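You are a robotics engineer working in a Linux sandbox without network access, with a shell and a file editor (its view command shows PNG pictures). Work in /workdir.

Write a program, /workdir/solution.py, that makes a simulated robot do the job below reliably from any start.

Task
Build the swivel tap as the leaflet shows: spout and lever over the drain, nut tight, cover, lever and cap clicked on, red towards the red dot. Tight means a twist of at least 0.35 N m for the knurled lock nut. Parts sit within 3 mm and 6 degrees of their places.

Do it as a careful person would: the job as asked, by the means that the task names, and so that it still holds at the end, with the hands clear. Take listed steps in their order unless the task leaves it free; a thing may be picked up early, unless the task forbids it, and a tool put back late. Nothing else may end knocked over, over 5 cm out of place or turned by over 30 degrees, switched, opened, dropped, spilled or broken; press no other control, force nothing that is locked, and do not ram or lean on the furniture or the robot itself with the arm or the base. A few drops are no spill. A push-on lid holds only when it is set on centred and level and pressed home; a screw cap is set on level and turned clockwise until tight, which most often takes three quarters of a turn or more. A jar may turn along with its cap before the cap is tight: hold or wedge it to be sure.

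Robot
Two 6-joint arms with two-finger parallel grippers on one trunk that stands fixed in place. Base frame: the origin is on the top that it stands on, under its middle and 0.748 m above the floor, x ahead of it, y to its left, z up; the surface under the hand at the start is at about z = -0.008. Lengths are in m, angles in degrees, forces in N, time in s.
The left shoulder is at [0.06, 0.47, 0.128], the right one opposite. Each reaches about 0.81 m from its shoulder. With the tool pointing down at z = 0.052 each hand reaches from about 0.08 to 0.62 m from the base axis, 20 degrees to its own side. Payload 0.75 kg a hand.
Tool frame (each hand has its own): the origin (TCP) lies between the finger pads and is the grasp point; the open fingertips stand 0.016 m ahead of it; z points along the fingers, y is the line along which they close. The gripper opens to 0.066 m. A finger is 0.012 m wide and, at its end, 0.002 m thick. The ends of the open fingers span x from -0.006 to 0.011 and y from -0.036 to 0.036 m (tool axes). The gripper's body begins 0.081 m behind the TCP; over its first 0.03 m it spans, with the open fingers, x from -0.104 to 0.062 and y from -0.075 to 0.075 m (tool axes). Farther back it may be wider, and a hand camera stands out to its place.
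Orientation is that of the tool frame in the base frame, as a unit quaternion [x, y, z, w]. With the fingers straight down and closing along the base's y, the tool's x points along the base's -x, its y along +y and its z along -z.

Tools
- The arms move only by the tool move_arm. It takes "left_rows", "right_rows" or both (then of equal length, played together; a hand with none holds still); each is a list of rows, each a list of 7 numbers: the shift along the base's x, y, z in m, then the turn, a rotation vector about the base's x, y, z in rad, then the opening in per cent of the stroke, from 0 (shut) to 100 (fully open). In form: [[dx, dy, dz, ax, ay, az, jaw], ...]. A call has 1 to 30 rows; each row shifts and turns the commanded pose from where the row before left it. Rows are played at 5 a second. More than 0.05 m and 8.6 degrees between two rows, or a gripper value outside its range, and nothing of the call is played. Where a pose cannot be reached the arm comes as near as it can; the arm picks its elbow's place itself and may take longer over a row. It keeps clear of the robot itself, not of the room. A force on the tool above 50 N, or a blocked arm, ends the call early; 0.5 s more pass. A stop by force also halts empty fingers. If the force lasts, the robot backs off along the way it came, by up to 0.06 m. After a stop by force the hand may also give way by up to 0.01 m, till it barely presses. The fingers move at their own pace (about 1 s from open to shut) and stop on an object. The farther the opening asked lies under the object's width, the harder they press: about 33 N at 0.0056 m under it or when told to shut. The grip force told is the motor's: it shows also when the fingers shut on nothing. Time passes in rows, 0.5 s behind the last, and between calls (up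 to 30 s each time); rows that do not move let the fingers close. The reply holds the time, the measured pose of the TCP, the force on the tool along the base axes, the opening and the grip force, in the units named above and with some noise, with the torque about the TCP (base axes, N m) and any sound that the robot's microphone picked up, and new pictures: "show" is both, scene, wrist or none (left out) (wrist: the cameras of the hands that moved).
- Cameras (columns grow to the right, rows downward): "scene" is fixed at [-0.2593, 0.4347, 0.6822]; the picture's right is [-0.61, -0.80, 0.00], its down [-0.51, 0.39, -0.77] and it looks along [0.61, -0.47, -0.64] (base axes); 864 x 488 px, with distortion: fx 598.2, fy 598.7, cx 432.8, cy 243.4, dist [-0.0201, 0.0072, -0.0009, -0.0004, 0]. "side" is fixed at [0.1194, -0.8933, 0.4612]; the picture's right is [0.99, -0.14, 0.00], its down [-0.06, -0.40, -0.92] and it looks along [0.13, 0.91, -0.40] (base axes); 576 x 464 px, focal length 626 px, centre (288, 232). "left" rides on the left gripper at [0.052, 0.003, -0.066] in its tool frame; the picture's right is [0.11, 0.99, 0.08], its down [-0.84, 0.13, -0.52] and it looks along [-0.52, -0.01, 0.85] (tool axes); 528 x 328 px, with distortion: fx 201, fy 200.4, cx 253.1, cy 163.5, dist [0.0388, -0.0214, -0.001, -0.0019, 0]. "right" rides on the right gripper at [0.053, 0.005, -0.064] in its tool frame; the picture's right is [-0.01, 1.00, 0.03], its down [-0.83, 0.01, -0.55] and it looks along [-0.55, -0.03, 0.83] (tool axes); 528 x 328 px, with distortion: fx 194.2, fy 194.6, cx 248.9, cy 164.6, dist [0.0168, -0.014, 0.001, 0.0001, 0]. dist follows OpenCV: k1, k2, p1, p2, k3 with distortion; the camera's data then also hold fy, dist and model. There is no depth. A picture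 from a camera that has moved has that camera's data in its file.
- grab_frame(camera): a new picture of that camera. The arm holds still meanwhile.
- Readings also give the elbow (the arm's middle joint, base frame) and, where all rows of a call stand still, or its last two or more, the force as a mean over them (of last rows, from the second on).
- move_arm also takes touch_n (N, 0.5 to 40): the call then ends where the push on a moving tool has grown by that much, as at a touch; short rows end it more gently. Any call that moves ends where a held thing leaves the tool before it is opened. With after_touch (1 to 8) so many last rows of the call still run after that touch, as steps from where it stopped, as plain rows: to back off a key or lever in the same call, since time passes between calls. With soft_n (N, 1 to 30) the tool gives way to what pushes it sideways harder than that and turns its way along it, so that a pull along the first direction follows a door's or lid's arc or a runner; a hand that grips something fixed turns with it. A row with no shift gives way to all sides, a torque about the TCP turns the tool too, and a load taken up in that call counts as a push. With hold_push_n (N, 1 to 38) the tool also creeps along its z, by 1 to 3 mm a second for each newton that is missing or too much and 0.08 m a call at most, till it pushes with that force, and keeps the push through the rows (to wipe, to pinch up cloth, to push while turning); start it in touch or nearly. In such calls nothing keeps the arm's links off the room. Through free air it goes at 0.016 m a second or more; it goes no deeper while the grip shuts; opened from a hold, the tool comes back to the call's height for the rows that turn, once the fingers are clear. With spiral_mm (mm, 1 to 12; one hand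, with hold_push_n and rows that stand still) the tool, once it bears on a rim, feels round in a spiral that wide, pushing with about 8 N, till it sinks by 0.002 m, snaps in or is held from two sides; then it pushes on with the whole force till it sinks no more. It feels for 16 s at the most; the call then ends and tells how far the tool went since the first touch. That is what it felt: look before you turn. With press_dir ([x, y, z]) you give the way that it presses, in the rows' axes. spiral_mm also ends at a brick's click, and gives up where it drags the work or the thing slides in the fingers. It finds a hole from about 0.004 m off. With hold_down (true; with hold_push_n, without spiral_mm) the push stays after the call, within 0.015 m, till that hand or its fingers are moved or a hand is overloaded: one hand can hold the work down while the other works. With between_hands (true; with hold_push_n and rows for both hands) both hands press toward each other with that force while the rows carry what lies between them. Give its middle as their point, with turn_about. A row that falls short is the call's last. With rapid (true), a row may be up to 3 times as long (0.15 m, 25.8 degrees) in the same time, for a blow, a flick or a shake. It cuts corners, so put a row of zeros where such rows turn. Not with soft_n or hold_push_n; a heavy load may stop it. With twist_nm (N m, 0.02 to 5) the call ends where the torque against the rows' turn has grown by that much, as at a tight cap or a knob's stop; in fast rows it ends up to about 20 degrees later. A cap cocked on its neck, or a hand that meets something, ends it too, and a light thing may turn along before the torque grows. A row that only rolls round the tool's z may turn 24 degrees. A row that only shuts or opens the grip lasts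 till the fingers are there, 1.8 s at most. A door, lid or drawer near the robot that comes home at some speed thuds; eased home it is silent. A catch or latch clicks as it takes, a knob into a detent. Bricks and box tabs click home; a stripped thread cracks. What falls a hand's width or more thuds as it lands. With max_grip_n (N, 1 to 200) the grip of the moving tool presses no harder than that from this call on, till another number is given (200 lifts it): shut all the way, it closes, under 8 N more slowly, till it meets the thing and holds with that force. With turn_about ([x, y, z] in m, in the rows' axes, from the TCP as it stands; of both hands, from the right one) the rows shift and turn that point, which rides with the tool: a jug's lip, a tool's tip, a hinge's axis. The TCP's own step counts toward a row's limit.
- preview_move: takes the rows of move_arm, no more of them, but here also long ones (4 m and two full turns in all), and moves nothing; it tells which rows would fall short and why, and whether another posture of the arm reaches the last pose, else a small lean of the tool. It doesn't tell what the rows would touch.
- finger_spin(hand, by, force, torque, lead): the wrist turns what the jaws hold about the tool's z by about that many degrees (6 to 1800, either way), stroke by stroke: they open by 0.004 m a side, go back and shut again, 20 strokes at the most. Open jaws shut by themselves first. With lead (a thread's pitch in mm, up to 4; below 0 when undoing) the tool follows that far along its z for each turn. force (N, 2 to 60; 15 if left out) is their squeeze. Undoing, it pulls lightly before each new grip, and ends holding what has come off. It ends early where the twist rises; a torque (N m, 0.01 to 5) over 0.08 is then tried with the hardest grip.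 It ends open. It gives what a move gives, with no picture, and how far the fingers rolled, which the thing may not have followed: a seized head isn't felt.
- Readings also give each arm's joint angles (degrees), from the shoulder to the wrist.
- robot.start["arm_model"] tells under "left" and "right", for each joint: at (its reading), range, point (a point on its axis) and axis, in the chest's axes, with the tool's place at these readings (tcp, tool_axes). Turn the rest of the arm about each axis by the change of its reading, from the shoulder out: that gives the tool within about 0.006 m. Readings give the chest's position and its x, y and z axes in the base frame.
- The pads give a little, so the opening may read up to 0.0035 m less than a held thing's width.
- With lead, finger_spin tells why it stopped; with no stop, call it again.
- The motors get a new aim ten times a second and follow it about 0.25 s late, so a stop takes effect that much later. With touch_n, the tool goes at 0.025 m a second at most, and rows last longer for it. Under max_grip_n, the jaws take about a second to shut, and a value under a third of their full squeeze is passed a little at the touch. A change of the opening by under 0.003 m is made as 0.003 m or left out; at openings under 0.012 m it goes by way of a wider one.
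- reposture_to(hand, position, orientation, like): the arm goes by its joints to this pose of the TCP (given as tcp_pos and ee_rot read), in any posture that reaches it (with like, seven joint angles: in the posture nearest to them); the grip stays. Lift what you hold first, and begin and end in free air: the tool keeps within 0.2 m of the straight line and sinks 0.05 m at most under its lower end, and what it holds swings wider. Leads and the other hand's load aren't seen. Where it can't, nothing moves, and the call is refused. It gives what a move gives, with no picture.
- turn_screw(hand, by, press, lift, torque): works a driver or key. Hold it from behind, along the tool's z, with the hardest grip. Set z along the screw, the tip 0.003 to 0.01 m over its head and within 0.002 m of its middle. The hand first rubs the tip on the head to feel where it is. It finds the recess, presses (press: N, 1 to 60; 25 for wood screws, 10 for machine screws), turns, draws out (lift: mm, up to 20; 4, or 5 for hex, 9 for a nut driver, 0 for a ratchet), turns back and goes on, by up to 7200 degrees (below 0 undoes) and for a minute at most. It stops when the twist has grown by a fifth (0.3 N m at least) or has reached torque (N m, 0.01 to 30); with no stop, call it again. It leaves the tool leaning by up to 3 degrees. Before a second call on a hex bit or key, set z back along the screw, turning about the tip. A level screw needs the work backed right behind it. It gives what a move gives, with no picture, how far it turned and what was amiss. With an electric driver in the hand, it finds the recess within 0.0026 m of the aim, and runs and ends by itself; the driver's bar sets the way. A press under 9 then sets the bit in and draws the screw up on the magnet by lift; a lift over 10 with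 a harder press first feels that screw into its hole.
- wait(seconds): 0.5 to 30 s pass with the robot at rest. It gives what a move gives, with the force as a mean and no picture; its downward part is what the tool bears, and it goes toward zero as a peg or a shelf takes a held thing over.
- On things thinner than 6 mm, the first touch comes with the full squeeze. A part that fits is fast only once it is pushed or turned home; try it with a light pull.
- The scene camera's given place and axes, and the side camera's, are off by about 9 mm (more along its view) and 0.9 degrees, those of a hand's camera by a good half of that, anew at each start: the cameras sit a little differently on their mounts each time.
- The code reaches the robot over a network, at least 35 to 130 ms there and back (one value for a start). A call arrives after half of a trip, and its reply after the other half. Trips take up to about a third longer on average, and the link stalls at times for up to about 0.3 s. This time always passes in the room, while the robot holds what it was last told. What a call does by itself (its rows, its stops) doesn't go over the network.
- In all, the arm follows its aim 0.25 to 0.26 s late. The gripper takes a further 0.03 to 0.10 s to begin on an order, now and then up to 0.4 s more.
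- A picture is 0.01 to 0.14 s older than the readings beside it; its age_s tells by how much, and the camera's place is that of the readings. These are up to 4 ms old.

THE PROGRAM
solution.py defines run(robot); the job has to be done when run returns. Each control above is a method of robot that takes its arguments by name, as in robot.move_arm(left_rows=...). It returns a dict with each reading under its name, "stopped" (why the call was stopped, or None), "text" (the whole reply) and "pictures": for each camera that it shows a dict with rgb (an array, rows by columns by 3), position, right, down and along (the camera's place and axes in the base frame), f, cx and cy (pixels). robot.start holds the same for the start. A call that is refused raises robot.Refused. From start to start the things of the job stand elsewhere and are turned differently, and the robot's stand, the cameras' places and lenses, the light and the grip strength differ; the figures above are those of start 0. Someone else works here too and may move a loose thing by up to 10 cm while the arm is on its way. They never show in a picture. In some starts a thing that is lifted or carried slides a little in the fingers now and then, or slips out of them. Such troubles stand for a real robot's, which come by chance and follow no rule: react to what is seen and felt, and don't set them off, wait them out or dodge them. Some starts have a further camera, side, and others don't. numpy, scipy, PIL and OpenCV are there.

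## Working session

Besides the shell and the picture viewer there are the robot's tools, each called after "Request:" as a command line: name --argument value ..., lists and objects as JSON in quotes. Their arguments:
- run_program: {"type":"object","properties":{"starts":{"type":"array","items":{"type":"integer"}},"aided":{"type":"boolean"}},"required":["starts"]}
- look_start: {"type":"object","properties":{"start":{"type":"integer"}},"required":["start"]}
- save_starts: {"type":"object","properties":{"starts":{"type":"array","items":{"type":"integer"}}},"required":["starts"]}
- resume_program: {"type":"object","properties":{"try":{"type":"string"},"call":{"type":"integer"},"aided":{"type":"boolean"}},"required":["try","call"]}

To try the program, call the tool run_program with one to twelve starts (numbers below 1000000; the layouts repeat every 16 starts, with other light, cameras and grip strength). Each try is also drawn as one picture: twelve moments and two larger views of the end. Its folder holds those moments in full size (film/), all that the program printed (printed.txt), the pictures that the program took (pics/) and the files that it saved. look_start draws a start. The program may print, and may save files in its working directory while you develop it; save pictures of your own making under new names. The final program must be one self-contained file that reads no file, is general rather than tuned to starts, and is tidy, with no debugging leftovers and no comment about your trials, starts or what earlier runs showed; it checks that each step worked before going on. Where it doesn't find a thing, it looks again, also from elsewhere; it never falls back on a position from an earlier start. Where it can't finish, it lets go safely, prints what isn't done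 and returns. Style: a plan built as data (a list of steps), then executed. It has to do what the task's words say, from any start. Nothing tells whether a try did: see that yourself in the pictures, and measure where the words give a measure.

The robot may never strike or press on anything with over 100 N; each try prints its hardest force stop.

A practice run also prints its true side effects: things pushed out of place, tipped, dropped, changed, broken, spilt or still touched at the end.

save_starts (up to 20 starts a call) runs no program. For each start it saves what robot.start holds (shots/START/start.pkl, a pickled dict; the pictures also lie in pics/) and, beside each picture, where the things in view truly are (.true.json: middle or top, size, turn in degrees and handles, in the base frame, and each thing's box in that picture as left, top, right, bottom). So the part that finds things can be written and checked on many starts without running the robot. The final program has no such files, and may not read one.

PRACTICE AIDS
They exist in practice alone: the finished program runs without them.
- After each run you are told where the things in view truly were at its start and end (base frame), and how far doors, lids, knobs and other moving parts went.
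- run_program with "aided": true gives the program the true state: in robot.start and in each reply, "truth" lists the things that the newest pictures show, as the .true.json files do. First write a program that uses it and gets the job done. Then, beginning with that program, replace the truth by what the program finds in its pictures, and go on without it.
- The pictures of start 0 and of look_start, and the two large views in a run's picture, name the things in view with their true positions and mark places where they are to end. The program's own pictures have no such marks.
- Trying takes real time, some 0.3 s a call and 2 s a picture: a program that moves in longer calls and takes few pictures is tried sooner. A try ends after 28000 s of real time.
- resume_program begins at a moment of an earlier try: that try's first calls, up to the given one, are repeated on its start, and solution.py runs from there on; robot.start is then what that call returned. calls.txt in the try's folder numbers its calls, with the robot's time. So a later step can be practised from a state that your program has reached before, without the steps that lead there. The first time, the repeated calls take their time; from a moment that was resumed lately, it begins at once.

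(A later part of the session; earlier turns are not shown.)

```bash
cd /workdir && head -c -2400 runs/018*/printed.txt
```

```text
checkpoint 369 5
== cover right 2.232151934392746 True
[372] measure cover [2.2 0.4 -0.3 | -0.2 -0.1 -0.0] 0.62/104 lean 0.2 
[374] measure cover [0.4 0.1 0.3 | -0.1 -0.2 0.1] 0.61/104 lean 0.2 
[378] pick gap [-0.2 0.5 0.1 | -0.2 0.1 0.2]
[379] closed r w49.8 g31 F[ 1. -0.  1.]
[381] load cover [0.8 -0.8 0.4 | -2.7 -2.8 -0.1] 0.75/91 lean 4.0 
[384] tap [-2.2  1.3 -1.5] 0.597 298 0.771
[384] load cover [-0.0 0.1 -0.3 | -0.5 0.2 0.0] 0.79/91 lean 0.3 true-est [-0. -4. -2.] yaw -0 tilt 4
[401] over [0.0 0.1 -28.1 | -0.1 -0.0 -0.1] r w49.8 g31 F[ 0. -1.  0.]
[402] tap [ 1.2 -1.6  2. ] 0.669 287 0.603
[402] load cover [0.4 1.7 -1.4 | -0.9 3.4 -0.6] 0.47/92 lean 3.5 true-est [-0. -5. -1.] yaw 0 tilt 3
checkpoint 402 5
[403] down 0 0 [0.8 -1.4 -24.7 | -0.2 -0.2 -0.0] [-0. -0.] r w49.8 g31 F[ 7. 13.  2.]
[404] down 0 0 [-0.1 -0.9 -23.3 | -0.1 0.1 0.0] [-0. -0.] r w49.8 g30 F[ 5. 10.  2.]
[405] down 1 0 [0.0 -0.1 -19.6 | 0.1 0.0 -0.1] [-0. -0.] r w49.8 g31 F[ 5. 11.  1.]
[406] down 0.866 0 [-0.9 0.5 -18.5 | 0.1 0.3 0.0] [-0. -0.] r w49.8 g31 F[ 5. 10.  4.]
[407] down 1 1 [-0.2 -1.1 -19.4 | -0.5 0.3 0.0] [ 0. -0.] r w49.8 g30 F[4. 7. 2.]
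[408] down 1 2 [0.5 1.1 -19.2 | 0.1 0.2 0.0] [-0.   0.4] r w49.8 g31 F[-2. -4. -0.]
[409] down 1 3 [0.4 1.2 -21.3 | -0.1 0.2 -0.0] [-0.3 -0.4] r w49.8 g31 F[-3. -6. -1.]
[410] down 1 4 [-0.1 -1.2 -23.6 | -0.7 0.3 -0.1] [0.7 0.1] r w49.8 g31 F[2. 4. 1.]
[411] down 1 5 [-1.0 -0.2 -26.8 | -0.4 0.5 -0.0] [-0.7  0.4] r w49.8 g31 F[-0. -0.  1.]
[412] down 1 6 [0.5 -1.1 -30.1 | -0.8 0.3 -0.1] [ 0.2 -0.9] r w49.8 g31 F[-1. -0. -0.]
[413] down 1 7 [0.9 0.8 -35.4 | -0.3 0.1 -0.1] [0.5 0.9] r w49.8 g31 F[-0. -3. -0.]
[414] down 1 8 [-1.8 -1.7 -41.3 | -1.1 0.9 0.0] [-1.  -0.4] r w49.8 g31 F[3. 5. 2.]
[415] down 1 9 [1.5 0.1 -47.7 | -0.7 0.1 -0.1] [ 1.  -0.4] r w49.8 g30 F[-2. -5. -2.]
[416] down 1 10 [0.1 0.5 -53.6 | -0.7 0.6 -0.1] [-0.5  1.1] r w49.8 g31 F[2. 2. 2.]
[417] down 1 11 [0.3 -0.2 -61.0 | -0.8 0.4 -0.0] [-0.4 -1.2] r w49.8 g31 F[ -6. -11.  -4.]
[418] down 1 12 [0.9 -0.0 -69.5 | -1.0 0.5 -0.2] [1.1 0.7] r w49.8 g31 F[ 1. -1.  0.]
[419] down 1 13 [-1.2 0.3 -79.5 | -0.9 1.1 -0.1] [-1.4  0.3] r w49.8 g31 F[-2. -3. -0.]
[420] down 1 14 [0.5 -1.2 -87.7 | -1.0 0.5 -0.1] [ 0.8 -1.2] r w49.4 g29 F[-1. -1.  0.]
[421] down 1 15 [-2.1 2.7 -94.8 | -0.2 0.4 -0.0] [0.2 1.5] r w49.4 g30 F[-2. -5. -1.]
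[422] down 1 16 [2.2 -1.6 -89.5 | -0.6 -0.1 0.1] [-1.2 -1. ] r w49.4 g30 F[-2. -4. -1.]
[423] down 0 0 [-1.6 -2.4 -94.2 | -1.1 0.7 -0.6] [-1.2 -1. ] r w49.4 g30 F[ 1.  2. -1.]
[424] down 1 1 [-0.5 1.6 -95.2 | -0.5 0.5 0.2] [ 0. -0.] r w49.4 g31 F[0. 2. 2.]
[425] down 1 2 [0.7 0.1 -82.1 | 0.5 -0.3 0.0] [-0.   0.4] r w49.1 g29 F[ 0.  1. -1.]
[426] down 0 0 [1.1 -3.3 -78.5 | 0.2 0.0 -0.5] [-0.   0.4] r w49.1 g29 F[ 5. 10.  3.]
[427] down 0 0 [1.3 -1.9 -75.9 | 0.2 0.1 -0.6] [-0.   0.4] r w49.1 g29 F[ 6. 13.  3.]
[428] down 0.555 0 [0.2 0.1 -71.7 | 0.8 0.2 -0.4] [-0.   0.4] r w49.1 g29 F[ 6. 13.  3.]
[429] down 0.145 0 [0.3 -0.4 -67.7 | 0.8 0.2 -0.4] [-0.   0.4] r w49.1 g29 F[ 6. 13.  3.]
[430] down 0 0 [0.0 -0.7 -64.7 | 0.7 0.1 -0.2] [-0.   0.4] r w49.1 g30 F[ 5. 14.  3.]
[431] down 0.319 0 [0.2 -0.2 -60.6 | 0.7 0.0 -0.1] [-0.   0.4] r w49.1 g28 F[ 6. 14.  4.]
[432] down 0 0 [0.2 -0.4 -56.8 | 0.7 0.0 0.0] [-0.   0.4] r w49.1 g29 F[ 6. 14.  3.]
[433] down 0 0 [-0.0 -0.5 -53.1 | 0.7 0.0 0.0] [-0.   0.4] r w49.1 g29 F[ 6. 13.  2.]
[434] down 0 0 [0.2 0.0 -48.7 | 0.7 0.1 -0.0] [-0.   0.4] r w49.1 g29 F[ 6. 14.  3.]
[435] down 0 0 [0.7 0.0 -45.0 | 0.4 0.1 -0.0] [-0.   0.4] r w49.1 g29 F[ 3.  7. -0.]
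[436] down 0 0 [0.2 -0.7 -42.5 | 0.3 0.3 -0.1] [-0.   0.4] r w49.1 g29 F[ 6. 12.  2.]
[437] down 0.593 0 [0.4 -0.1 -38.4 | 0.4 0.2 -0.1] [-0.   0.4] r w49.1 g29 F[ 6. 13.  2.]
[438] down 0.235 0 [0.3 -0.4 -36.3 | 0.3 0.3 -0.1] [-0.   0.4] r w49.1 g29 F[ 6. 12.  2.]
[439] down 1 0 [0.5 0.1 -31.9 | 0.4 0.2 -0.1] [-0.   0.4] r w49.1 g30 F[ 6. 12.  2.]
[440] down 0.462 0 [0.3 -0.3 -28.1 | 0.4 0.2 -0.2] [-0.   0.4] r w49.1 g29 F[ 5. 12.  2.]
[441] down 0.286 0 [0.4 -0.4 -23.5 | 0.4 0.2 0.0] [-0.   0.4] r w49.1 g29 F[ 6. 13.  2.]
[442] down 0 0 [0.0 -0.4 -19.0 | 0.3 0.3 -0.0] [-0.   0.4] r w49.1 g29 F[2. 6. 0.]
[443] down 0 0 [-0.4 -0.3 -19.2 | 0.2 0.5 -0.0] [-0.   0.4] r w49.1 g29 F[ 4. 10.  5.]
[444] down 1 1 [0.1 0.2 -20.3 | 0.1 0.4 -0.2] [ 0. -0.] r w49.1 g29 F[-2. -2. -0.]
[445] down 1 2 [0.6 0.1 -20.3 | 0.1 0.3 -0.0] [-0.   0.4] r w49.1 g29 F[1. 2. 0.]
[446] down 1 3 [-0.2 -1.6 -20.9 | -0.4 0.5 -0.1] [-0.3 -0.4] r w49.1 g30 F[3. 7. 2.]
[447] down 1 4 [1.3 -1.1 -22.7 | -0.3 0.2 -0.1] [0.7 0.1] r w49.1 g29 F[2. 5. 2.]
[448] down 1 5 [0.1 1.4 -24.0 | 0.3 0.4 0.0] [-0.7  0.4] r w49.1 g30 F[-4. -9. -2.]
[449] down 1 6 [-0.4 -2.2 -24.1 | -0.6 0.7 -0.4] [ 0.2 -0.9] r w49.1 g29 F[3. 7. 2.]
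[450] down 1 7 [0.7 -0.5 -25.4 | -0.1 0.3 -0.3] [0.5 0.9] r w49.1 g29 F[2. 6. 2.]
[451] down 1 8 [-0.1 -1.1 -28.0 | -0.3 0.6 -0.0] [-1.  -0.4] r w49.1 g29 F[-0. -1.  0.]
[452] down 1 9 [0.5 -1.3 -28.6 | -0.3 0.4 -0.3] [ 1.  -0.4] r w49.1 g29 F[4. 8. 2.]
[453] down 1 10 [0.5 2.1 -30.8 | 0.5 0.4 -0.0] [-0.5  1.1] r w49.1 g29 F[-4. -9. -3.]
[454] down 1 11 [-0.5 -1.5 -32.9 | -0.5 0.6 -0.3] [-0.4 -1.2] r w49.1 g29 F[-2. -2. -1.]
[455] down 1 12 [0.8 -0.1 -36.5 | -0.1 0.3 -0.2] [1.1 0.7] r w49.1 g29 F[-3. -7. -1.]
[456] down 1 13 [-1.3 -1.1 -38.9 | -0.5 0.9 -0.1] [-1.4  0.3] r w49.1 g29 F[4. 9. 3.]
[457] down 1 14 [1.6 -2.2 -44.6 | -0.9 0.2 -0.1] [ 0.8 -1.2] r w49.1 g29 F[0. 2. 1.]
[458] down 1 15 [1.4 1.8 -47.8 | 0.1 0.4 -0.3] [0.2 1.5] r w49.1 g29 F[-3. -5. -1.]
[459] down 1 16 [-0.8 -1.3 -54.6 | -0.8 1.0 -0.3] [-1.2 -1. ] r w49.1 g29 F[-1. -1.  0.]
[460] down 1 17 [1.4 -0.3 -59.7 | -0.8 0.6 -0.3] [ 1.6 -0.1] r w49.1 g30 F[1. 2. 1.]
[461] down 1 18 [-0.3 1.2 -66.6 | -0.2 0.9 -0.2] [-1.2  1.2] r w49.1 g29 F[ -5. -12.  -4.]
[462] down 1 19 [0.2 -2.8 -75.3 | -1.6 0.9 -0.1] [ 0.1 -1.7] r w49.1 g29 F[2. 4. 3.]
[463] down 1 20 [1.5 2.0 -81.4 | 0.0 0.5 -0.2] [1.1 1.3] r w49.1 g30 F[ -4. -11.  -5.]
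[464] down 1 21 [-1.5 -0.6 -86.4 | -0.7 1.3 -0.1] [-1.8 -0.2] r w49.1 g29 F[-2. -4. -1.]
[465] down 1 22 [0.5 -2.1 -79.7 | -0.3 0.1 -0.4] [ 1.5 -1.1] r w49.1 g29 F[4. 7. 1.]
[466] down 0 0 [1.8 -2.8 -75.8 | -0.3 0.0 -0.5] [ 1.5 -1.1] r w49.1 g29 F[ 6. 12.  4.]
[467] down 0 0 [2.2 -2.5 -71.8 | -0.3 -0.0 -0.5] [ 1.5 -1.1] r w49.1 g29 F[ 6. 14.  3.]
[468] down 0 0 [1.4 -1.6 -70.9 | -0.0 0.2 -0.3] [ 1.5 -1.1] r w49.1 g29 F[3. 7. 1.]
[469] down 1 1 [1.2 -0.5 -74.7 | -0.5 0.7 -0.1] [ 0. -0.] r w49.1 g29 F[3. 6. 2.]
[470] down 1 2 [0.1 0.5 -77.8 | -0.4 0.9 -0.3] [-0.   0.4] r w49.1 g29 F[3. 7. 4.]
[471] down 1 3 [0.2 -0.3 -85.4 | -0.9 1.1 -0.3] [-0.3 -0.4] r w49.1 g29 F[-4. -5. -1.]
[472] down 1 4 [-0.5 1.9 -91.2 | -0.5 0.6 -0.1] [0.7 0.1] r w49.1 g29 F[ -4. -10.  -4.]
[473] down 1 5 [-1.3 0.6 -95.5 | -0.7 0.6 -0.2] [-0.7  0.4] r w49.1 g29 F[-2. -5. -1.]
[474] down 1 6 [2.2 -1.3 -91.0 | -0.4 -0.0 -0.1] [ 0.2 -0.9] r w49.1 g29 F[-2. -5. -1.]
[475] down 0.44 0 [3.3 -2.8 -95.1 | -0.7 0.7 -0.8] [ 0.2 -0.9] r w49.1 g29 F[-2. -2. -0.]
[476] down 1 1 [-4.8 -0.5 -87.3 | -0.1 0.8 0.3] [ 0. -0.] r w49.1 g29 F[ 1.  3. -0.]
[477] down 0 0 [1.7 -1.3 -83.9 | 0.3 0.1 -0.6] [ 0. -0.] r w49.1 g28 F[4. 7. 0.]
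[478] down 0.0679 0 [2.6 -1.8 -79.3 | 0.3 0.1 -0.7] [ 0. -0.] r w49.1 g29 F[ 5. 10.  2.]
[479] down 0 0 [1.5 -0.9 -74.8 | 0.4 0.5 -0.6] [ 0. -0.] r w49.1 g29 F[ 5. 13.  3.]
[480] down 0 0 [1.3 -1.6 -70.1 | 0.2 0.5 -0.4] [ 0. -0.] r w49.1 g29 F[ 6. 15.  2.]
[481] down 0 0 [-0.4 -0.0 -65.5 | 0.6 0.6 -0.3] [ 0. -0.] r w49.1 g28 F[ 7. 14.  3.]
[482] down 0 0 [-0.9 -0.9 -61.1 | 0.5 0.6 -0.2] [ 0. -0.] r w49.1 g28 F[ 6. 14.  2.]
[483] down 0 0 [-0.5 -0.5 -55.9 | 0.4 0.6 -0.0] [ 0. -0.] r w49.1 g29 F[ 6. 14.  4.]
[484] down 0 0 [0.2 -0.7 -51.8 | 0.3 0.3 -0.3] [ 0. -0.] r w49.1 g29 F[ 6. 14.  3.]
[485] down 0 0 [-0.1 -0.7 -48.5 | 0.3 0.5 -0.2] [ 0. -0.] r w49.1 g29 F[4. 9. 2.]
[486] down 0.0881 0 [-0.1 -0.1 -42.7 | 0.5 0.4 0.0] [ 0. -0.] r w49.1 g29 F[ 7. 12.  2.]
[487] down 0 0 [-0.4 -0.2 -37.8 | 0.3 0.5 -0.2] [ 0. -0.] r w49.1 g29 F[ 6. 13.  3.]
[488] down 0 0 [0.7 -1.0 -35.5 | 0.3 0.3 -0.2] [ 0. -0.] r w49.1 g29 F[ 5. 12.  2.]
[489] down 0.748 0 [0.6 -1.1 -30.9 | 0.2 0.2 -0.3] [ 0. -0.] r w49.1 g29 F[ 5. 13.  3.]
[490] down 0.112 0 [0.8 -0.3 -25.5 | 0.5 0.2 -0.3] [ 0. -0.] r w49.1 g28 F[ 6. 13.  2.]
[491] down 0 0 [0.5 -1.0 -24.2 | 0.2 0.3 -0.4] [ 0. -0.] r w49.1 g29 F[ 5. 10.  6.]
[492] down 1 0 [0.5 -1.2 -24.3 | -0.2 0.5 -0.4] [ 0. -0.] r w49.1 g28 F[2. 6. 4.]
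[493] down 1 1 [0.1 -1.1 -24.4 | -0.3 0.6 -0.2] [ 0. -0.] r w49.1 g29 F[ 0. -1.  1.]
[494] down 1 2 [0.2 0.2 -24.6 | 0.0 0.5 -0.2] [-0.   0.4] r w49.1 g29 F[-2. -4. -1.]
[495] down 1 3 [0.2 -0.8 -24.7 | -0.3 0.6 -0.2] [-0.3 -0.4] r w49.1 g28 F[5. 9. 5.]
[496] down 1 4 [1.7 -0.0 -24.3 | -0.1 0.3 -0.2] [0.7 0.1] r w49.1 g29 F[-1. -1. -1.]
[497] down 1 5 [-0.8 0.3 -25.1 | -0.1 0.9 -0.2] [-0.7  0.4] r w49.1 g29 F[-1. -2. -1.]
[498] down 1 6 [-0.3 -2.4 -26.9 | -0.8 0.8 -0.2] [ 0.2 -0.9] r w49.1 g29 F[2. 4. 2.]
[499] down 1 7 [0.9 -0.1 -27.6 | -0.2 0.5 -0.2] [0.5 0.9] r w49.1 g28 F[2. 6. 3.]
[500] down 1 8 [-0.2 -1.1 -29.1 | -0.4 0.8 -0.2] [-1.  -0.4] r w49.1 g29 F[1. 3. 2.]
[501] down 1 9 [1.7 0.6 -31.6 | -0.1 0.3 -0.1] [ 1.  -0.4] r w49.1 g29 F[ -6. -10.  -4.]
[502] down 1 10 [-1.0 -0.2 -32.0 | -0.3 1.1 -0.6] [-0.5  1.1] r w49.1 g29 F[2. 6. 2.]
[503] down 1 11 [-0.0 -2.9 -31.4 | -0.9 0.8 -0.5] [-0.4 -1.2] r w49.1 g28 F[3. 7. 3.]
[504] down 1 12 [2.2 1.0 -30.6 | 0.1 0.3 -0.4] [1.1 0.7] r w49.1 g29 F[1. 1. 0.]
[505] down 1 13 [-0.8 0.4 -32.3 | -0.1 0.9 -0.2] [-1.4  0.3] r w49.1 g29 F[ -5. -10.  -3.]
[506] down 1 14 [1.5 -1.4 -33.3 | -0.5 0.3 -0.4] [ 0.8 -1.2] r w49.1 g29 F[-6. -9. -2.]
[507] down 1 15 [-0.3 -0.3 -34.6 | -0.3 0.8 -0.1] [0.2 1.5] r w49.1 g29 F[3. 6. 2.]
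[508] down 1 16 [-0.8 -1.6 -35.7 | -0.6 0.9 -0.3] [-1.2 -1. ] r w49.1 g29 F[-4. -6. -2.]
[509] down 1 17 [2.5 -0.6 -38.3 | -0.4 0.1 -0.4] [ 1.6 -0.1] r w49.1 g29 F[-3. -6. -2.]
[510] down 1 18 [-0.6 2.3 -39.4 | 0.3 0.9 -0.4] [-1.2  1.2] r w49.1 g29 F[-5. -8. -2.]
[511] down 1 19 [0.0 -2.7 -38.6 | -0.9 0.8 -0.4] [ 0.1 -1.7] r w49.1 g29 F[2. 4. 1.]
[512] down 1 20 [1.2 -0.4 -36.9 | -0.3 0.4 -0.3] [1.1 1.3] r w49.1 g29 F[3. 7. 2.]
[513] down 1 0 [2.2 1.5 -38.0 | 0.1 0.2 -0.3] [1.1 1.3] r w49.1 g29 F[-4. -9. -3.]
[514] down 1 1 [0.3 0.5 -38.0 | -0.1 0.6 -0.3] [ 0. -0.] r w49.1 g29 F[-3. -7. -3.]
[515] down 1 2 [0.2 -0.3 -36.4 | -0.4 0.5 -0.3] [-0.   0.4] r w49.1 g29 F[-1.  0. -0.]
[516] down 1 0 [0.1 -0.5 -36.4 | -0.4 0.5 -0.3] [-0.   0.4] r w49.1 g29 F[2. 5. 2.]
[517] down 1 1 [0.6 -0.2 -35.1 | -0.3 0.4 -0.3] [ 0. -0.] r w49.1 g29 F[-3. -5. -3.]
[518] down 1 0 [0.6 -0.2 -35.0 | -0.3 0.4 -0.3] [ 0. -0.] r w49.1 g29 F[-2. -2. -1.]
[519] down 1 1 [0.5 -0.0 -32.8 | -0.2 0.5 -0.4] [ 0. -0.] r w49.1 g29 F[-1. -1. -1.]
[520] down 1 0 [0.1 -0.5 -31.8 | -0.4 0.5 -0.4] [ 0. -0.] r w49.1 g29 F[3. 7. 3.]
[521] down 1 1 [0.6 -0.8 -30.2 | -0.5 0.5 -0.3] [ 0. -0.] r w49.1 g28 F[-0. -0.  0.]
[522] down 1 0 [0.2 -1.5 -30.2 | -0.7 0.6 -0.5] [ 0. -0.] r w49.1 g29 F[2. 6. 2.]
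[523] down 1 1 [1.2 0.0 -27.1 | -0.3 0.4 -0.4] [ 0. -0.] r w49.1 g29 F[4. 8. 2.]
[524] down 1 0 [0.6 -0.8 -27.2 | -0.5 0.5 -0.4] [ 0. -0.] r w49.1 g29 F[1. 4. 2.]
[525] down 1 1 [0.3 0.4 -24.6 | -0.2 0.5 -0.5] [ 0. -0.] r w49.1 g29 F[-3. -2. -2.]
[526] down 1 0 [-0.2 -0.7 -24.7 | -0.4 0.6 -0.4] [ 0. -0.] r w49.1 g29 F[1. 3. 1.]
[527] down 1 1 [0.2 -1.6 -23.7 | -0.8 0.6 -0.5] [ 0. -0.] r w49.1 g29 F[0. 1. 2.]
[528] down 1 2 [1.3 -0.2 -23.8 | -0.5 0.3 -0.4] [-0.   0.4] r w49.1 g28 F[-1. -2. -0.]
[529] down 1 3 [0.9 -1.2 -23.9 | -0.7 0.6 -0.5] [-0.3 -0.4] r w49.1 g29 F[-2. -4. -1.]
[530] down 1 4 [0.7 -0.5 -24.2 | -0.7 0.8 -0.5] [0.7 0.1] r w49.1 g29 F[3. 7. 7.]
[531] down 1 5 [0.2 0.1 -24.7 | -0.5 0.9 -0.5] [-0.7  0.4] r w49.1 g29 F[-4. -6.  0.]
[532] down 1 6 [0.0 -1.3 -25.0 | -0.8 0.8 -0.5] [ 0.2 -0.9] r w49.1 g29 F[-1. -1.  1.]
[533] down 1 7 [0.6 -0.8 -26.2 | -0.8 0.6 -0.4] [0.5 0.9] r w49.1 g29 F[1. 4. 3.]
[534] down 1 8 [0.1 0.5 -26.9 | -0.3 0.7 -0.4] [-1.  -0.4] r w49.1 g29 F[-4. -9. -2.]
[535] down 1 9 [1.2 -1.4 -27.5 | -0.9 0.3 -0.6] [ 1.  -0.4] r w49.1 g29 F[-4. -7. -1.]
[536] down 1 10 [-0.2 0.8 -27.5 | -0.3 0.6 -0.4] [-0.5  1.1] r w49.1 g29 F[-3. -7. -1.]
[537] down 1 11 [0.7 -2.3 -28.5 | -1.1 0.4 -0.6] [-0.4 -1.2] r w49.1 g29 F[-3. -6. -1.]
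[538] down 1 12 [1.2 -0.0 -27.8 | -0.4 0.3 -0.5] [1.1 0.7] r w49.1 g29 F[-4. -8. -3.]
[539] down 1 13 [-2.0 -1.3 -27.3 | -0.8 1.1 -0.5] [-1.4  0.3] r w49.1 g29 F[2. 4. 1.]
[540] down 1 14 [1.6 -1.0 -25.5 | -0.6 0.1 -0.7] [ 0.8 -1.2] r w49.1 g29 F[-1. -3. -1.]
[541] down 1 0 [1.0 -2.0 -25.3 | -0.9 0.4 -0.5] [ 0.8 -1.2] r w49.1 g29 F[2. 5. 2.]
[542] down 1 1 [1.1 0.6 -25.5 | -0.4 0.3 -0.5] [ 0. -0.] r w49.1 g29 F[-3. -7. -1.]
[543] down 1 2 [0.1 -1.8 -23.6 | -0.9 0.5 -0.6] [-0.   0.4] r w49.1 g29 F[1. 2. 2.]
[544] down 1 0 [1.4 -0.6 -23.9 | -0.4 0.2 -0.6] [-0.   0.4] r w49.1 g29 F[-5. -8. -1.]
[545] down 1 1 [-0.1 -2.0 -23.8 | -0.8 0.6 -0.6] [ 0. -0.] r w49.1 g28 F[2. 6. 3.]
[546] down 1 2 [0.9 -1.0 -23.8 | -0.5 0.3 -0.5] [-0.   0.4] r w49.1 g29 F[-2. -1.  0.]
[547] down 1 3 [-0.2 -2.0 -23.7 | -0.9 0.7 -0.6] [-0.3 -0.4] r w49.1 g28 F[0. 3. 4.]
[548] down 1 4 [0.7 -1.1 -23.7 | -0.7 0.4 -0.5] [0.7 0.1] r w49.1 g29 F[-0. -2.  1.]
[549] down 1 5 [0.1 -0.6 -24.8 | -0.4 0.7 -0.5] [-0.7  0.4] r w49.1 g29 F[0. 2. 2.]
[550] down 1 6 [0.8 -1.0 -24.4 | -0.6 0.4 -0.5] [ 0.2 -0.9] r w49.1 g29 F[-1. -2.  0.]
[551] down 1 7 [0.7 -1.0 -24.2 | -0.6 0.4 -0.5] [0.5 0.9] r w49.1 g29 F[1. 4. 6.]
[552] down 1 8 [-0.3 -1.2 -24.4 | -0.7 0.6 -0.5] [-1.  -0.4] r w49.1 g29 F[-0.  0.  2.]
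[553] down 1 9 [1.4 -0.8 -23.6 | -0.5 0.2 -0.5] [ 1.  -0.4] r w49.1 g29 F[ -4. -10.  -2.]
[554] down 1 10 [-0.8 -1.8 -26.0 | -0.9 0.8 -0.7] [-0.5  1.1] r w49.1 g30 F[1. 3. 2.]
[555] down 1 11 [-0.1 -2.0 -26.7 | -0.8 0.6 -0.7] [-0.4 -1.2] r w49.1 g29 F[ 0. -0.  1.]
[556] down 1 12 [1.8 1.1 -25.5 | 0.1 0.0 -0.5] [1.1 0.7] r w49.1 g29 F[ -5. -10.  -2.]
[557] down 1 13 [-1.5 -0.6 -25.2 | -0.5 0.5 -0.6] [-1.4  0.3] r w49.1 g29 F[-5. -9. -2.]
[558] down 1 14 [0.4 -2.4 -24.7 | -0.5 -0.1 -0.6] [ 0.8 -1.2] r w49.1 g29 F[ -6. -10.  -2.]
[559] down 1 15 [0.2 -1.4 -23.7 | -0.7 0.2 -0.6] [0.2 1.5] r w49.1 g28 F[5. 8. 8.]
[560] down 1 16 [0.1 -1.6 -23.9 | -0.6 0.3 -0.6] [-1.2 -1. ] r w49.1 g29 F[ -6. -10.  -3.]
[561] down 1 17 [1.0 -1.9 -23.5 | -0.7 0.1 -0.7] [ 1.6 -0.1] r w49.1 g29 F[2. 4. 4.]
[562] down 1 18 [0.7 -1.3 -24.0 | -0.7 0.4 -0.8] [-1.2  1.2] r w49.1 g29 F[-1. -0.  1.]
[563] down 1 19 [0.5 -1.8 -24.5 | -0.8 0.3 -0.8] [ 0.1 -1.7] r w49.1 g29 F[-4. -7. -2.]
[564] down 1 20 [-0.1 -0.2 -25.9 | -0.4 0.3 -0.7] [1.1 1.3] r w49.1 g28 F[-4. -6. -0.]
[565] down 1 21 [-1.5 -1.1 -25.2 | -0.4 0.7 -0.6] [-1.8 -0.2] r w49.1 g29 F[-2. -2.  0.]
[566] down 1 22 [1.9 -2.5 -25.6 | -0.8 -0.2 -0.7] [ 1.5 -1.1] r w49.1 g29 F[-2. -4. -1.]
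[567] down 1 23 [0.1 1.0 -25.7 | 0.1 0.2 -0.8] [-0.4  1.8] r w49.1 g28 F[ -5. -10.  -3.]
[568] down 1 24 [-1.2 -3.0 -25.3 | -0.7 0.5 -0.8] [-1.  -1.7] r w49.1 g29 F[ -6. -11.  -1.]
[569] down 1 25 [2.3 -1.7 -23.2 | -0.2 -0.5 -0.8] [1.9 0.6] r w49.1 g29 F[-3. -5. -2.]
[570] down 1 0 [1.9 -2.2 -22.8 | -0.4 -0.4 -0.8] [1.9 0.6] r w49.1 g28 F[2. 4. 2.]
[571] down 1 1 [1.7 -1.8 -22.9 | -0.3 -0.0 -0.9] [ 0. -0.] r w49.1 g29 F[-5. -9. -3.]
[572] down 1 2 [-0.7 -2.1 -24.5 | -0.6 0.5 -0.8] [-0.   0.4] r w49.1 g29 F[-2. -1.  0.]
[573] down 1 3 [-0.0 -1.2 -24.8 | -0.3 0.3 -0.9] [-0.3 -0.4] r w49.1 g29 F[-3. -6. -2.]
[574] down 1 4 [0.5 -1.4 -26.0 | -0.2 0.1 -0.8] [0.7 0.1] r w49.1 g29 F[-3. -4. -0.]
[575] down 1 5 [-0.6 -1.2 -27.1 | -0.3 0.5 -0.7] [-0.7  0.4] r w49.1 g29 F[-1. -1.  1.]
[576] down 1 6 [-0.4 -2.5 -26.1 | -0.7 0.2 -0.7] [ 0.2 -0.9] r w49.1 g29 F[3. 6. 2.]
[577] down 1 7 [0.7 0.4 -25.5 | 0.2 -0.4 -0.9] [0.5 0.9] r w49.1 g29 F[ -5. -11.  -4.]
[578] down 1 8 [-1.6 -2.6 -26.1 | -0.6 0.2 -0.8] [-1.  -0.4] r w49.1 g29 F[-3. -9. -1.]
[579] down 1
```

```bash
cd /workdir && ls && wc -l src/* dev/* && cat build.sh state.sh && cat src/10_geometry.py src/20_shapes.py
```

```text
__pycache__
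build.sh
dev
mont.py
pics
runs
shots
solution.py
src
start0
state.sh
   112 src/10_geometry.py
   261 src/20_shapes.py
   228 src/30_vision.py
   209 src/40_arm.py
    65 src/50_calib.py
    37 src/55_table.py
   123 src/60_cell.py
   103 src/70_grasps.py
    85 src/80_handling.py
    32 dev/aid.py
  1445 dev/cal5.pkl
  1279 dev/core.py
    56 dev/dbg.py
    23 dev/e1.py
    28 dev/e2.py
    27 dev/e3.py
    27 dev/e4.py
    13 dev/e5.py
    21 dev/e6.py
    49 dev/e7.py
    23 dev/e8.py
    30 dev/e9.py
    58 dev/ef.py
    47 dev/off.py
    12 dev/t1.py
    18 dev/t10.py
     7 dev/t11.py
    13 dev/t12.py
    52 dev/t13.py
    13 dev/t14.py
    15 dev/t15.py
    33 dev/t16.py
     8 dev/t17.py
    17 dev/t18.py
    16 dev/t19.py
    11 dev/t2.py
    32 dev/t20.py
    33 dev/t21.py
    57 dev/t3.py
    33 dev/t4.py
    12 dev/t5.py
     7 dev/t6.py
    45 dev/t7.py
     7 dev/t8.py
    15 dev/t9.py
    66 dev/xlib.py
  4903 total
#!/bin/sh
# usage: build.sh [dev files appended]
cd /workdir; cat src/*.py dev/dbg.py > dev/core.py; cat src/*.py "$@" > solution.py; python3 -m py_compile solution.py
#!/bin/sh
# usage: state.sh runs/NNN/cp_X.pkl  -> appends the state to solution.py
python3 -c "
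import base64,zlib,sys
print('STATE=',base64.b64encode(zlib.compress(open(sys.argv[1],'rb').read())))" $1 >> /workdir/solution.py
"""Builds the swivel tap of the leaflet.

The plate and the parts are known by their edges and are measured by fitting those edges to
the pictures. The plate serves as the target on which the arms' joint readings and camera
mounts are calibrated. Poses are 4 x 4 matrices in the base frame; lengths are in metres,
except those of shapes, which are nominal millimetres, scaled by the measured size of the kit.
"""
import itertools
from dataclasses import dataclass, replace

import cv2
import numpy as np
from scipy.ndimage import binary_opening, distance_transform_edt, map_coordinates
from scipy.optimize import least_squares
from scipy.spatial.transform import Rotation

MM = 0.001
DEG = np.pi / 180
UP = np.array([0.0, 0.0, 1.0])


class Trouble(Exception):
    """A step did not go as it should."""


# ---------------------------------------------------------------- geometry

def turn(vector):
    return Rotation.from_rotvec(np.array(vector, float)).as_matrix()


def turn_of(matrix):
    return Rotation.from_matrix(matrix[:3, :3]).as_rotvec()


def about_y(angle):
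    c, s = np.cos(angle), np.sin(angle)
    return np.array([[c, 0, s], [0, 1, 0], [-s, 0, c]])


def about_z(angle):
    c, s = np.cos(angle), np.sin(angle)
    return np.array([[c, -s, 0], [s, c, 0], [0, 0, 1]])


def frame(position=(0, 0, 0), axes=np.eye(3)):
    pose = np.eye(4)
    pose[:3, :3] = axes
    pose[:3, 3] = position
    return pose


def inverse(pose):
    return frame(-pose[:3, :3].T @ pose[:3, 3], pose[:3, :3].T)


def to_world(pose, points):
    return np.asarray(points) @ pose[:3, :3].T + pose[:3, 3]


def to_local(pose, points):
    return (np.asarray(points) - pose[:3, 3]) @ pose[:3, :3]


def raised(pose, height):
    return frame(UP * height) @ pose


def step_pose(step):
    """The pose of a six-vector: shift, then rotation vector."""
    return frame(step[:3], turn(step[3:]))


def pose_step(pose):
    return np.r_[pose[:3, 3], turn_of(pose)]


def gap(pose, goal):
    """Shift and rotation vector, in base axes, that lead from pose to goal."""
    return np.r_[goal[:3, 3] - pose[:3, 3], turn_of(goal[:3, :3] @ pose[:3, :3].T)]


def between(pose, goal, share):
    step = gap(pose, goal) * share
    return frame(pose[:3, 3] + step[:3], turn(step[3:]) @ pose[:3, :3])


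def heading(pose):
    return np.arctan2(pose[1, 0], pose[0, 0])


def lean(pose):
    return np.arccos(np.clip(pose[2, 2], -1, 1))


def wrap(angle):
    return (angle + np.pi) % (2 * np.pi) - np.pi


def length(vectors):
    return np.linalg.norm(vectors, axis=-1)


def spread(shift_mm, turn_deg):
    """A six-vector from millimetres and degrees, each one number or three."""
    return np.r_[np.ones(3) * shift_mm * MM, np.ones(3) * turn_deg * DEG]


def lattice(*axes):
    return np.stack(np.meshgrid(*axes, indexing="ij"), -1).reshape(-1, len(axes))


# ---------------------------------------------------------------- shapes

def arc(radius, z, x=0.0, y=0.0, span=(0, 360), pitch=2.5):
    """Points and tangents along a level circle."""
    count = max(int((span[1] - span[0]) * DEG * radius / pitch), 4)
    angle = (span[0] + (span[1] - span[0]) * (np.arange(count) + 0.5) / count) * DEG
    c, s = np.cos(angle), np.sin(angle)
    return np.stack([x + radius * c, y + radius * s, z + 0 * c, -s, c, 0 * c], 1)


def line(start, end, pitch=2.5):
    """Points and tangents along a straight edge."""
    way = np.subtract(end, start, dtype=float)
    count = max(int(length(way) / pitch), 2)
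    points = start + way * ((np.arange(count) + 0.5) / count)[:, None]
    return np.hstack([points, np.tile(way / length(way), (count, 1))])


def mirrored(*edges):
    edges = np.vstack(edges)
    return np.vstack([edges, edges * [1, -1, 1, 1, -1, 1]])


def slab_span(start, way, low, high):
    """Where rays enter and leave the space between two bounds."""
    way = np.where(np.abs(way) < 1e-9, 1e-9, way)
    first, second = (low - start) / way, (high - start) / way
    return np.minimum(first, second), np.maximum(first, second)


@dataclass
class Tube:
    """An upright cylinder, hollow if it has a bore."""
    radius: float
    low: float
    high: float
    bore: float = 0.0
    outlined: bool = True

    def outline(self, eye):
        distance = length(eye[:2])
        if not self.outlined or distance < 1.3 * self.radius:
            return []
        sides = np.arctan2(eye[1], eye[0]) + np.array([-1, 1]) * np.arccos(self.radius / distance)
        feet = self.radius * np.stack([np.cos(sides), np.sin(sides)], 1)
        return [line((*foot, self.low + 1), (*foot, self.high - 1)) for foot in feet]

    def hides(self, points, eye, margin):
        way = eye - points
        a = (way[:, :2] ** 2).sum(1) + 1e-9
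        b = (way[:, :2] * points[:, :2]).sum(1)

        def crossing(radius):
            root = np.sqrt(np.maximum(b * b - a * ((points[:, :2] ** 2).sum(1) - radius ** 2), 0))
            return (-b - root) / a, (-b + root) / a

        enter, leave = crossing(self.radius + margin)
        first, last = slab_span(points[:, 2], way[:, 2], self.low - margin, self.high + margin)
        enter, leave = np.maximum(enter, first).clip(0, 1), np.minimum(leave, last).clip(0, 1)
        hidden = leave > enter
        if self.bore > max(margin, 0):
            first, last = crossing(self.bore - margin)
            hidden &= (enter < first) | (leave > last)
        return hidden

    def skin(self):
        return np.vstack([arc(self.radius, z, pitch=12)[:, :3] for z in (self.low, self.high)])

    def distance(self, points):
        out = length(points[..., :2]) - self.radius
        over = np.maximum(points[..., 2] - self.high, self.low - points[..., 2])
        return np.hypot(out.clip(0), over.clip(0)) + np.maximum(out, over).clip(None, 0)


@dataclass
class Block:
    """A box between two corners."""
    low: tuple
    high: tuple

    def outline(self, eye):
        return []

    def hides(self, points, eye, margin):
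        low, high = np.subtract(self.low, margin), np.add(self.high, margin)
        first, last = slab_span(points, eye - points, low, high)
        return last.min(1).clip(0, 1) > first.max(1).clip(0, 1)

    def skin(self):
        return lattice(*[np.linspace(a, b, int((b - a) / 16) + 2)
                         for a, b in zip(self.low, self.high)])

    def distance(self, points):
        out = np.maximum(points - self.high, self.low - points)
        return length(out.clip(0)) + out.max(-1).clip(None, 0)


@dataclass
class Grip:
    """How a part is held: across this width, the fingertips this far above its underside."""
    width: float
    tips: float
    force: float


@dataclass(eq=False)
class Shape:
    """A part stands on its origin; its arm, handle or lug points along -x. Keyed: not round."""
    name: str
    edges: list
    solids: list
    grip: Grip = None
    keyed: bool = False

    @property
    def height(self):
        return max(solid.skin()[:, 2].max() for solid in self.solids)

    def skin(self):
        return np.vstack([solid.skin() for solid in self.solids])


@dataclass(eq=False)
class Thing:
    """A shape at a pose; unit is the true length of its nominal millimetre."""
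    shape: Shape
    pose: np.ndarray
    unit: float

    @property
    def position(self):
        return self.pose[:3, 3]

    def at(self, pose):
        return replace(self, pose=pose)

    def world(self, points):
        return to_world(self.pose, np.asarray(points) * self.unit)

    def local(self, points):
        return to_local(self.pose, points) / self.unit

    def hides(self, points, eye, margin):
        points, eye = self.local(points), self.local(eye)
        hidden = np.zeros(len(points), bool)
        for solid in self.shape.solids:
            hidden |= solid.hides(points, eye, margin)
        return hidden

    def distance(self, points):
        points = self.local(points)
        return np.min([solid.distance(points) for solid in self.shape.solids], 0) * self.unit

    def edges(self, eye, others=()):
        """Points and tangents of the edges that can be seen from eye."""
        outlines = [edge for solid in self.shape.solids for edge in solid.outline(self.local(eye))]
        edges = np.vstack(self.shape.edges + outlines)
        points = self.world(edges[:, :3])
        hidden = self.hides(points, eye, -0.3)
        for other in others:
            hidden |= other.hides(points, eye, 1.0) & (other.distance(points) > 1.5 * MM)
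            hidden |= other.hides(points, eye, -0.3)
        return points[~hidden], edges[~hidden, 3:] @ self.pose[:3, :3].T


class Stack:
    """Things that move as one; the pose is that of the first."""

    def __init__(self, members):
        self.members, self.pose = members, members[0].pose

    def at(self, pose):
        change = pose @ inverse(self.pose)
        return Stack([member.at(change @ member.pose) for member in self.members])

    def edges(self, eye, others=()):
        edges = [member.edges(eye, [*others, *(m for m in self.members if m is not member)])
                 for member in self.members]
        return map(np.vstack, zip(*edges))


PLATE_THICKNESS = 10.0
DOT = np.array([-20.0, 48.0, 0.2])
DRAIN = np.array([-118.0, 0.0, 2.0])

PLATE = Shape(
    "plate",
    [mirrored(line((-155, 69.5, 0), (44, 69.5, 0), 5), arc(8.8, DOT[2], *DOT[:2])),
     line((-159.6, -64, 0), (-159.6, 64, 0), 5), line((49, -64, 0), (49, 64, 0), 5),
     arc(14.7, DRAIN[2], DRAIN[0], pitch=3), arc(21.9, 0.5, DRAIN[0], pitch=4),
     arc(26.9, 35.8, pitch=4), arc(15.5, 102.5, span=(-160, 160))],
    [Block((-159.6, -69.5, -PLATE_THICKNESS), (49, 69.5, 0)), Tube(33, 0, 4, outlined=False),
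     Tube(26.9, 0, 35.8, outlined=False), Tube(20.45, 36, 88), Tube(18, 88, 102.5, 15.5, False)])
RING = Shape(
    "slide ring", [arc(27, 7.7), arc(21, 7.7), arc(27, 0.5), arc(21, 0.5)], [Tube(27, 0, 7.7, 21)],
    Grip(54, 1.5, 200))
SPOUT = Shape(
    "spout",
    [arc(26.8, 40), arc(21, 40), mirrored(line((-30, 14.2, 35.8), (-125, 14.2, 35.8), 4)),
     line((-133.3, -8, 35.8), (-133.3, 8, 35.8))],
    [Tube(27, 0, 40, 21, False), Block((-133.5, -14.4, 16), (-23, 14.4, 35.8)),
     Block((-130, -11, 0), (-108, 11, 16))],
    Grip(54, 14, 200), keyed=True)
CARTRIDGE = Shape(
    "cartridge",
    [arc(14.1, 0), arc(15.1, 12.4), arc(15.1, 34.2), arc(10.7, 45.8),
     line((-4, -4, 60), (-4, 4, 60), 1), line((4, -4, 60), (4, 4, 60), 1),
     line((-18.5, -3, 28.5), (-18.5, 3, 28.5), 1),
     mirrored(line((-4, 4, 60), (4, 4, 60), 1), line((-15.5, 3, 28.5), (-18.5, 3, 28.5), 1),
              line((-4, 4, 47), (-4, 4, 59), 1.5), line((4, 4, 47), (4, 4, 59), 1.5),
              line((-18.5, 3, 22), (-18.5, 3, 28), 1.5))],
    [Tube(15.1, 3, 34.2), Tube(10.7, 34.2, 45.8), Block((-4, -4, 45.8), (4, 4, 60)),
     Block((-18.5, -3, 21), (-15, 3, 28.5)), Tube(14.1, 0, 3, outlined=False)],
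    Grip(21, 35.5, 200), keyed=True)
NUT = Shape(
    "lock nut", [arc(22.6, 15), arc(10.75, 15, pitch=1.5), arc(22.6, 0)], [Tube(22.6, 0, 15, 10.75)],
    Grip(46, 2, 200))
COVER = Shape(
    "cover", [arc(26.35, 18.9, pitch=3.5), arc(11.05, 24.6, pitch=1.2)],
    [Tube(26.5, 0, 18.9, 24, False), Tube(19, 18.9, 22, 11.05, False), Tube(13, 22, 24.6, 11.05, False)],
    Grip(54.7, 4, 200))
LEVER = Shape(
    "lever",
    [arc(24.75, 22.3, span=(-140, 140)), arc(3.9, 28, pitch=1),
     mirrored(line((-25, 11.7, 23), (-81, 11.7, 22.3), 3)), line((-87, -7, 22), (-87, 7, 22))],
    [Tube(25, 0, 22.3, outlined=False), Block((-87.2, -11.9, 15), (-22, 11.9, 22)),
     Tube(3.9, 22.3, 28, outlined=False)],
    Grip(50, 4, 200), keyed=True)
CAP = Shape(
    "cap", [arc(8.5, 9.5, pitch=1.5), line((-7.5, 0, 9.5), (7.5, 0, 9.5), 0.8)],
    [Tube(9.5, 0, 9.5, outlined=False)], Grip(19, 2.2, 15), keyed=True)


def hand_skin(width):
    """Points on the fingers, the camera, the gripper's body and the wrist, in the tool frame."""
    finger = np.vstack([lattice(np.linspace(0.356 * z - 7, 12.4 - 0.19 * z, 3),
                                [0, min(9.5 - 0.467 * z, 35)], [z])
                        for z in (16, 8, 0, -10, -25, -40, -60)]) + [0, width / 2 / MM, 0]
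    blocks = [Block((35, -22, -80), (75, 22, -58)), Block((-104, -75, -96), (62, 75, -81))]
    wrist = [arc(45, z, pitch=30)[:, :3] for z in (-130, -170, -210, -240)]
    return np.vstack([finger, finger * [1, -1, 1], *[b.skin() for b in blocks], *wrist]) * MM


def finger_shape(width):
    """The straight outlines of both fingers in the tool frame, at an opening of width metres."""
    y = width / 2 / MM
    edges = [line((9.54, y + 0.53, 14), (17.0, y + 18.73, -25), 1.5)]
    if width > 25 * MM:
        edges += [line((8, y - 0.2, 15), (0, y - 0.2, 15), 1.3),
                  line((-1, y - 0.2, 15), (-18.8, y + 4.66, -35), 1.8)]
    return Shape("fingers", [mirrored(*edges)], [])


def finger_outlines(width):
    """Polygons in the tool frame that cover the fingers as their own camera sees them."""
    corners = np.array([(-23.5, 6, -48), (-1, -0.2, 15), (9.2, -0.2, 15), (19.5, 25.5, -39),
                        (21, 70, -38), (-10, 70, -60)]) * MM + [0, width / 2, 0]
    outline = np.vstack([np.linspace(a, b, 12) for a, b in zip(corners, corners[1:])])
    return outline, outline * [1, -1, 1]
```

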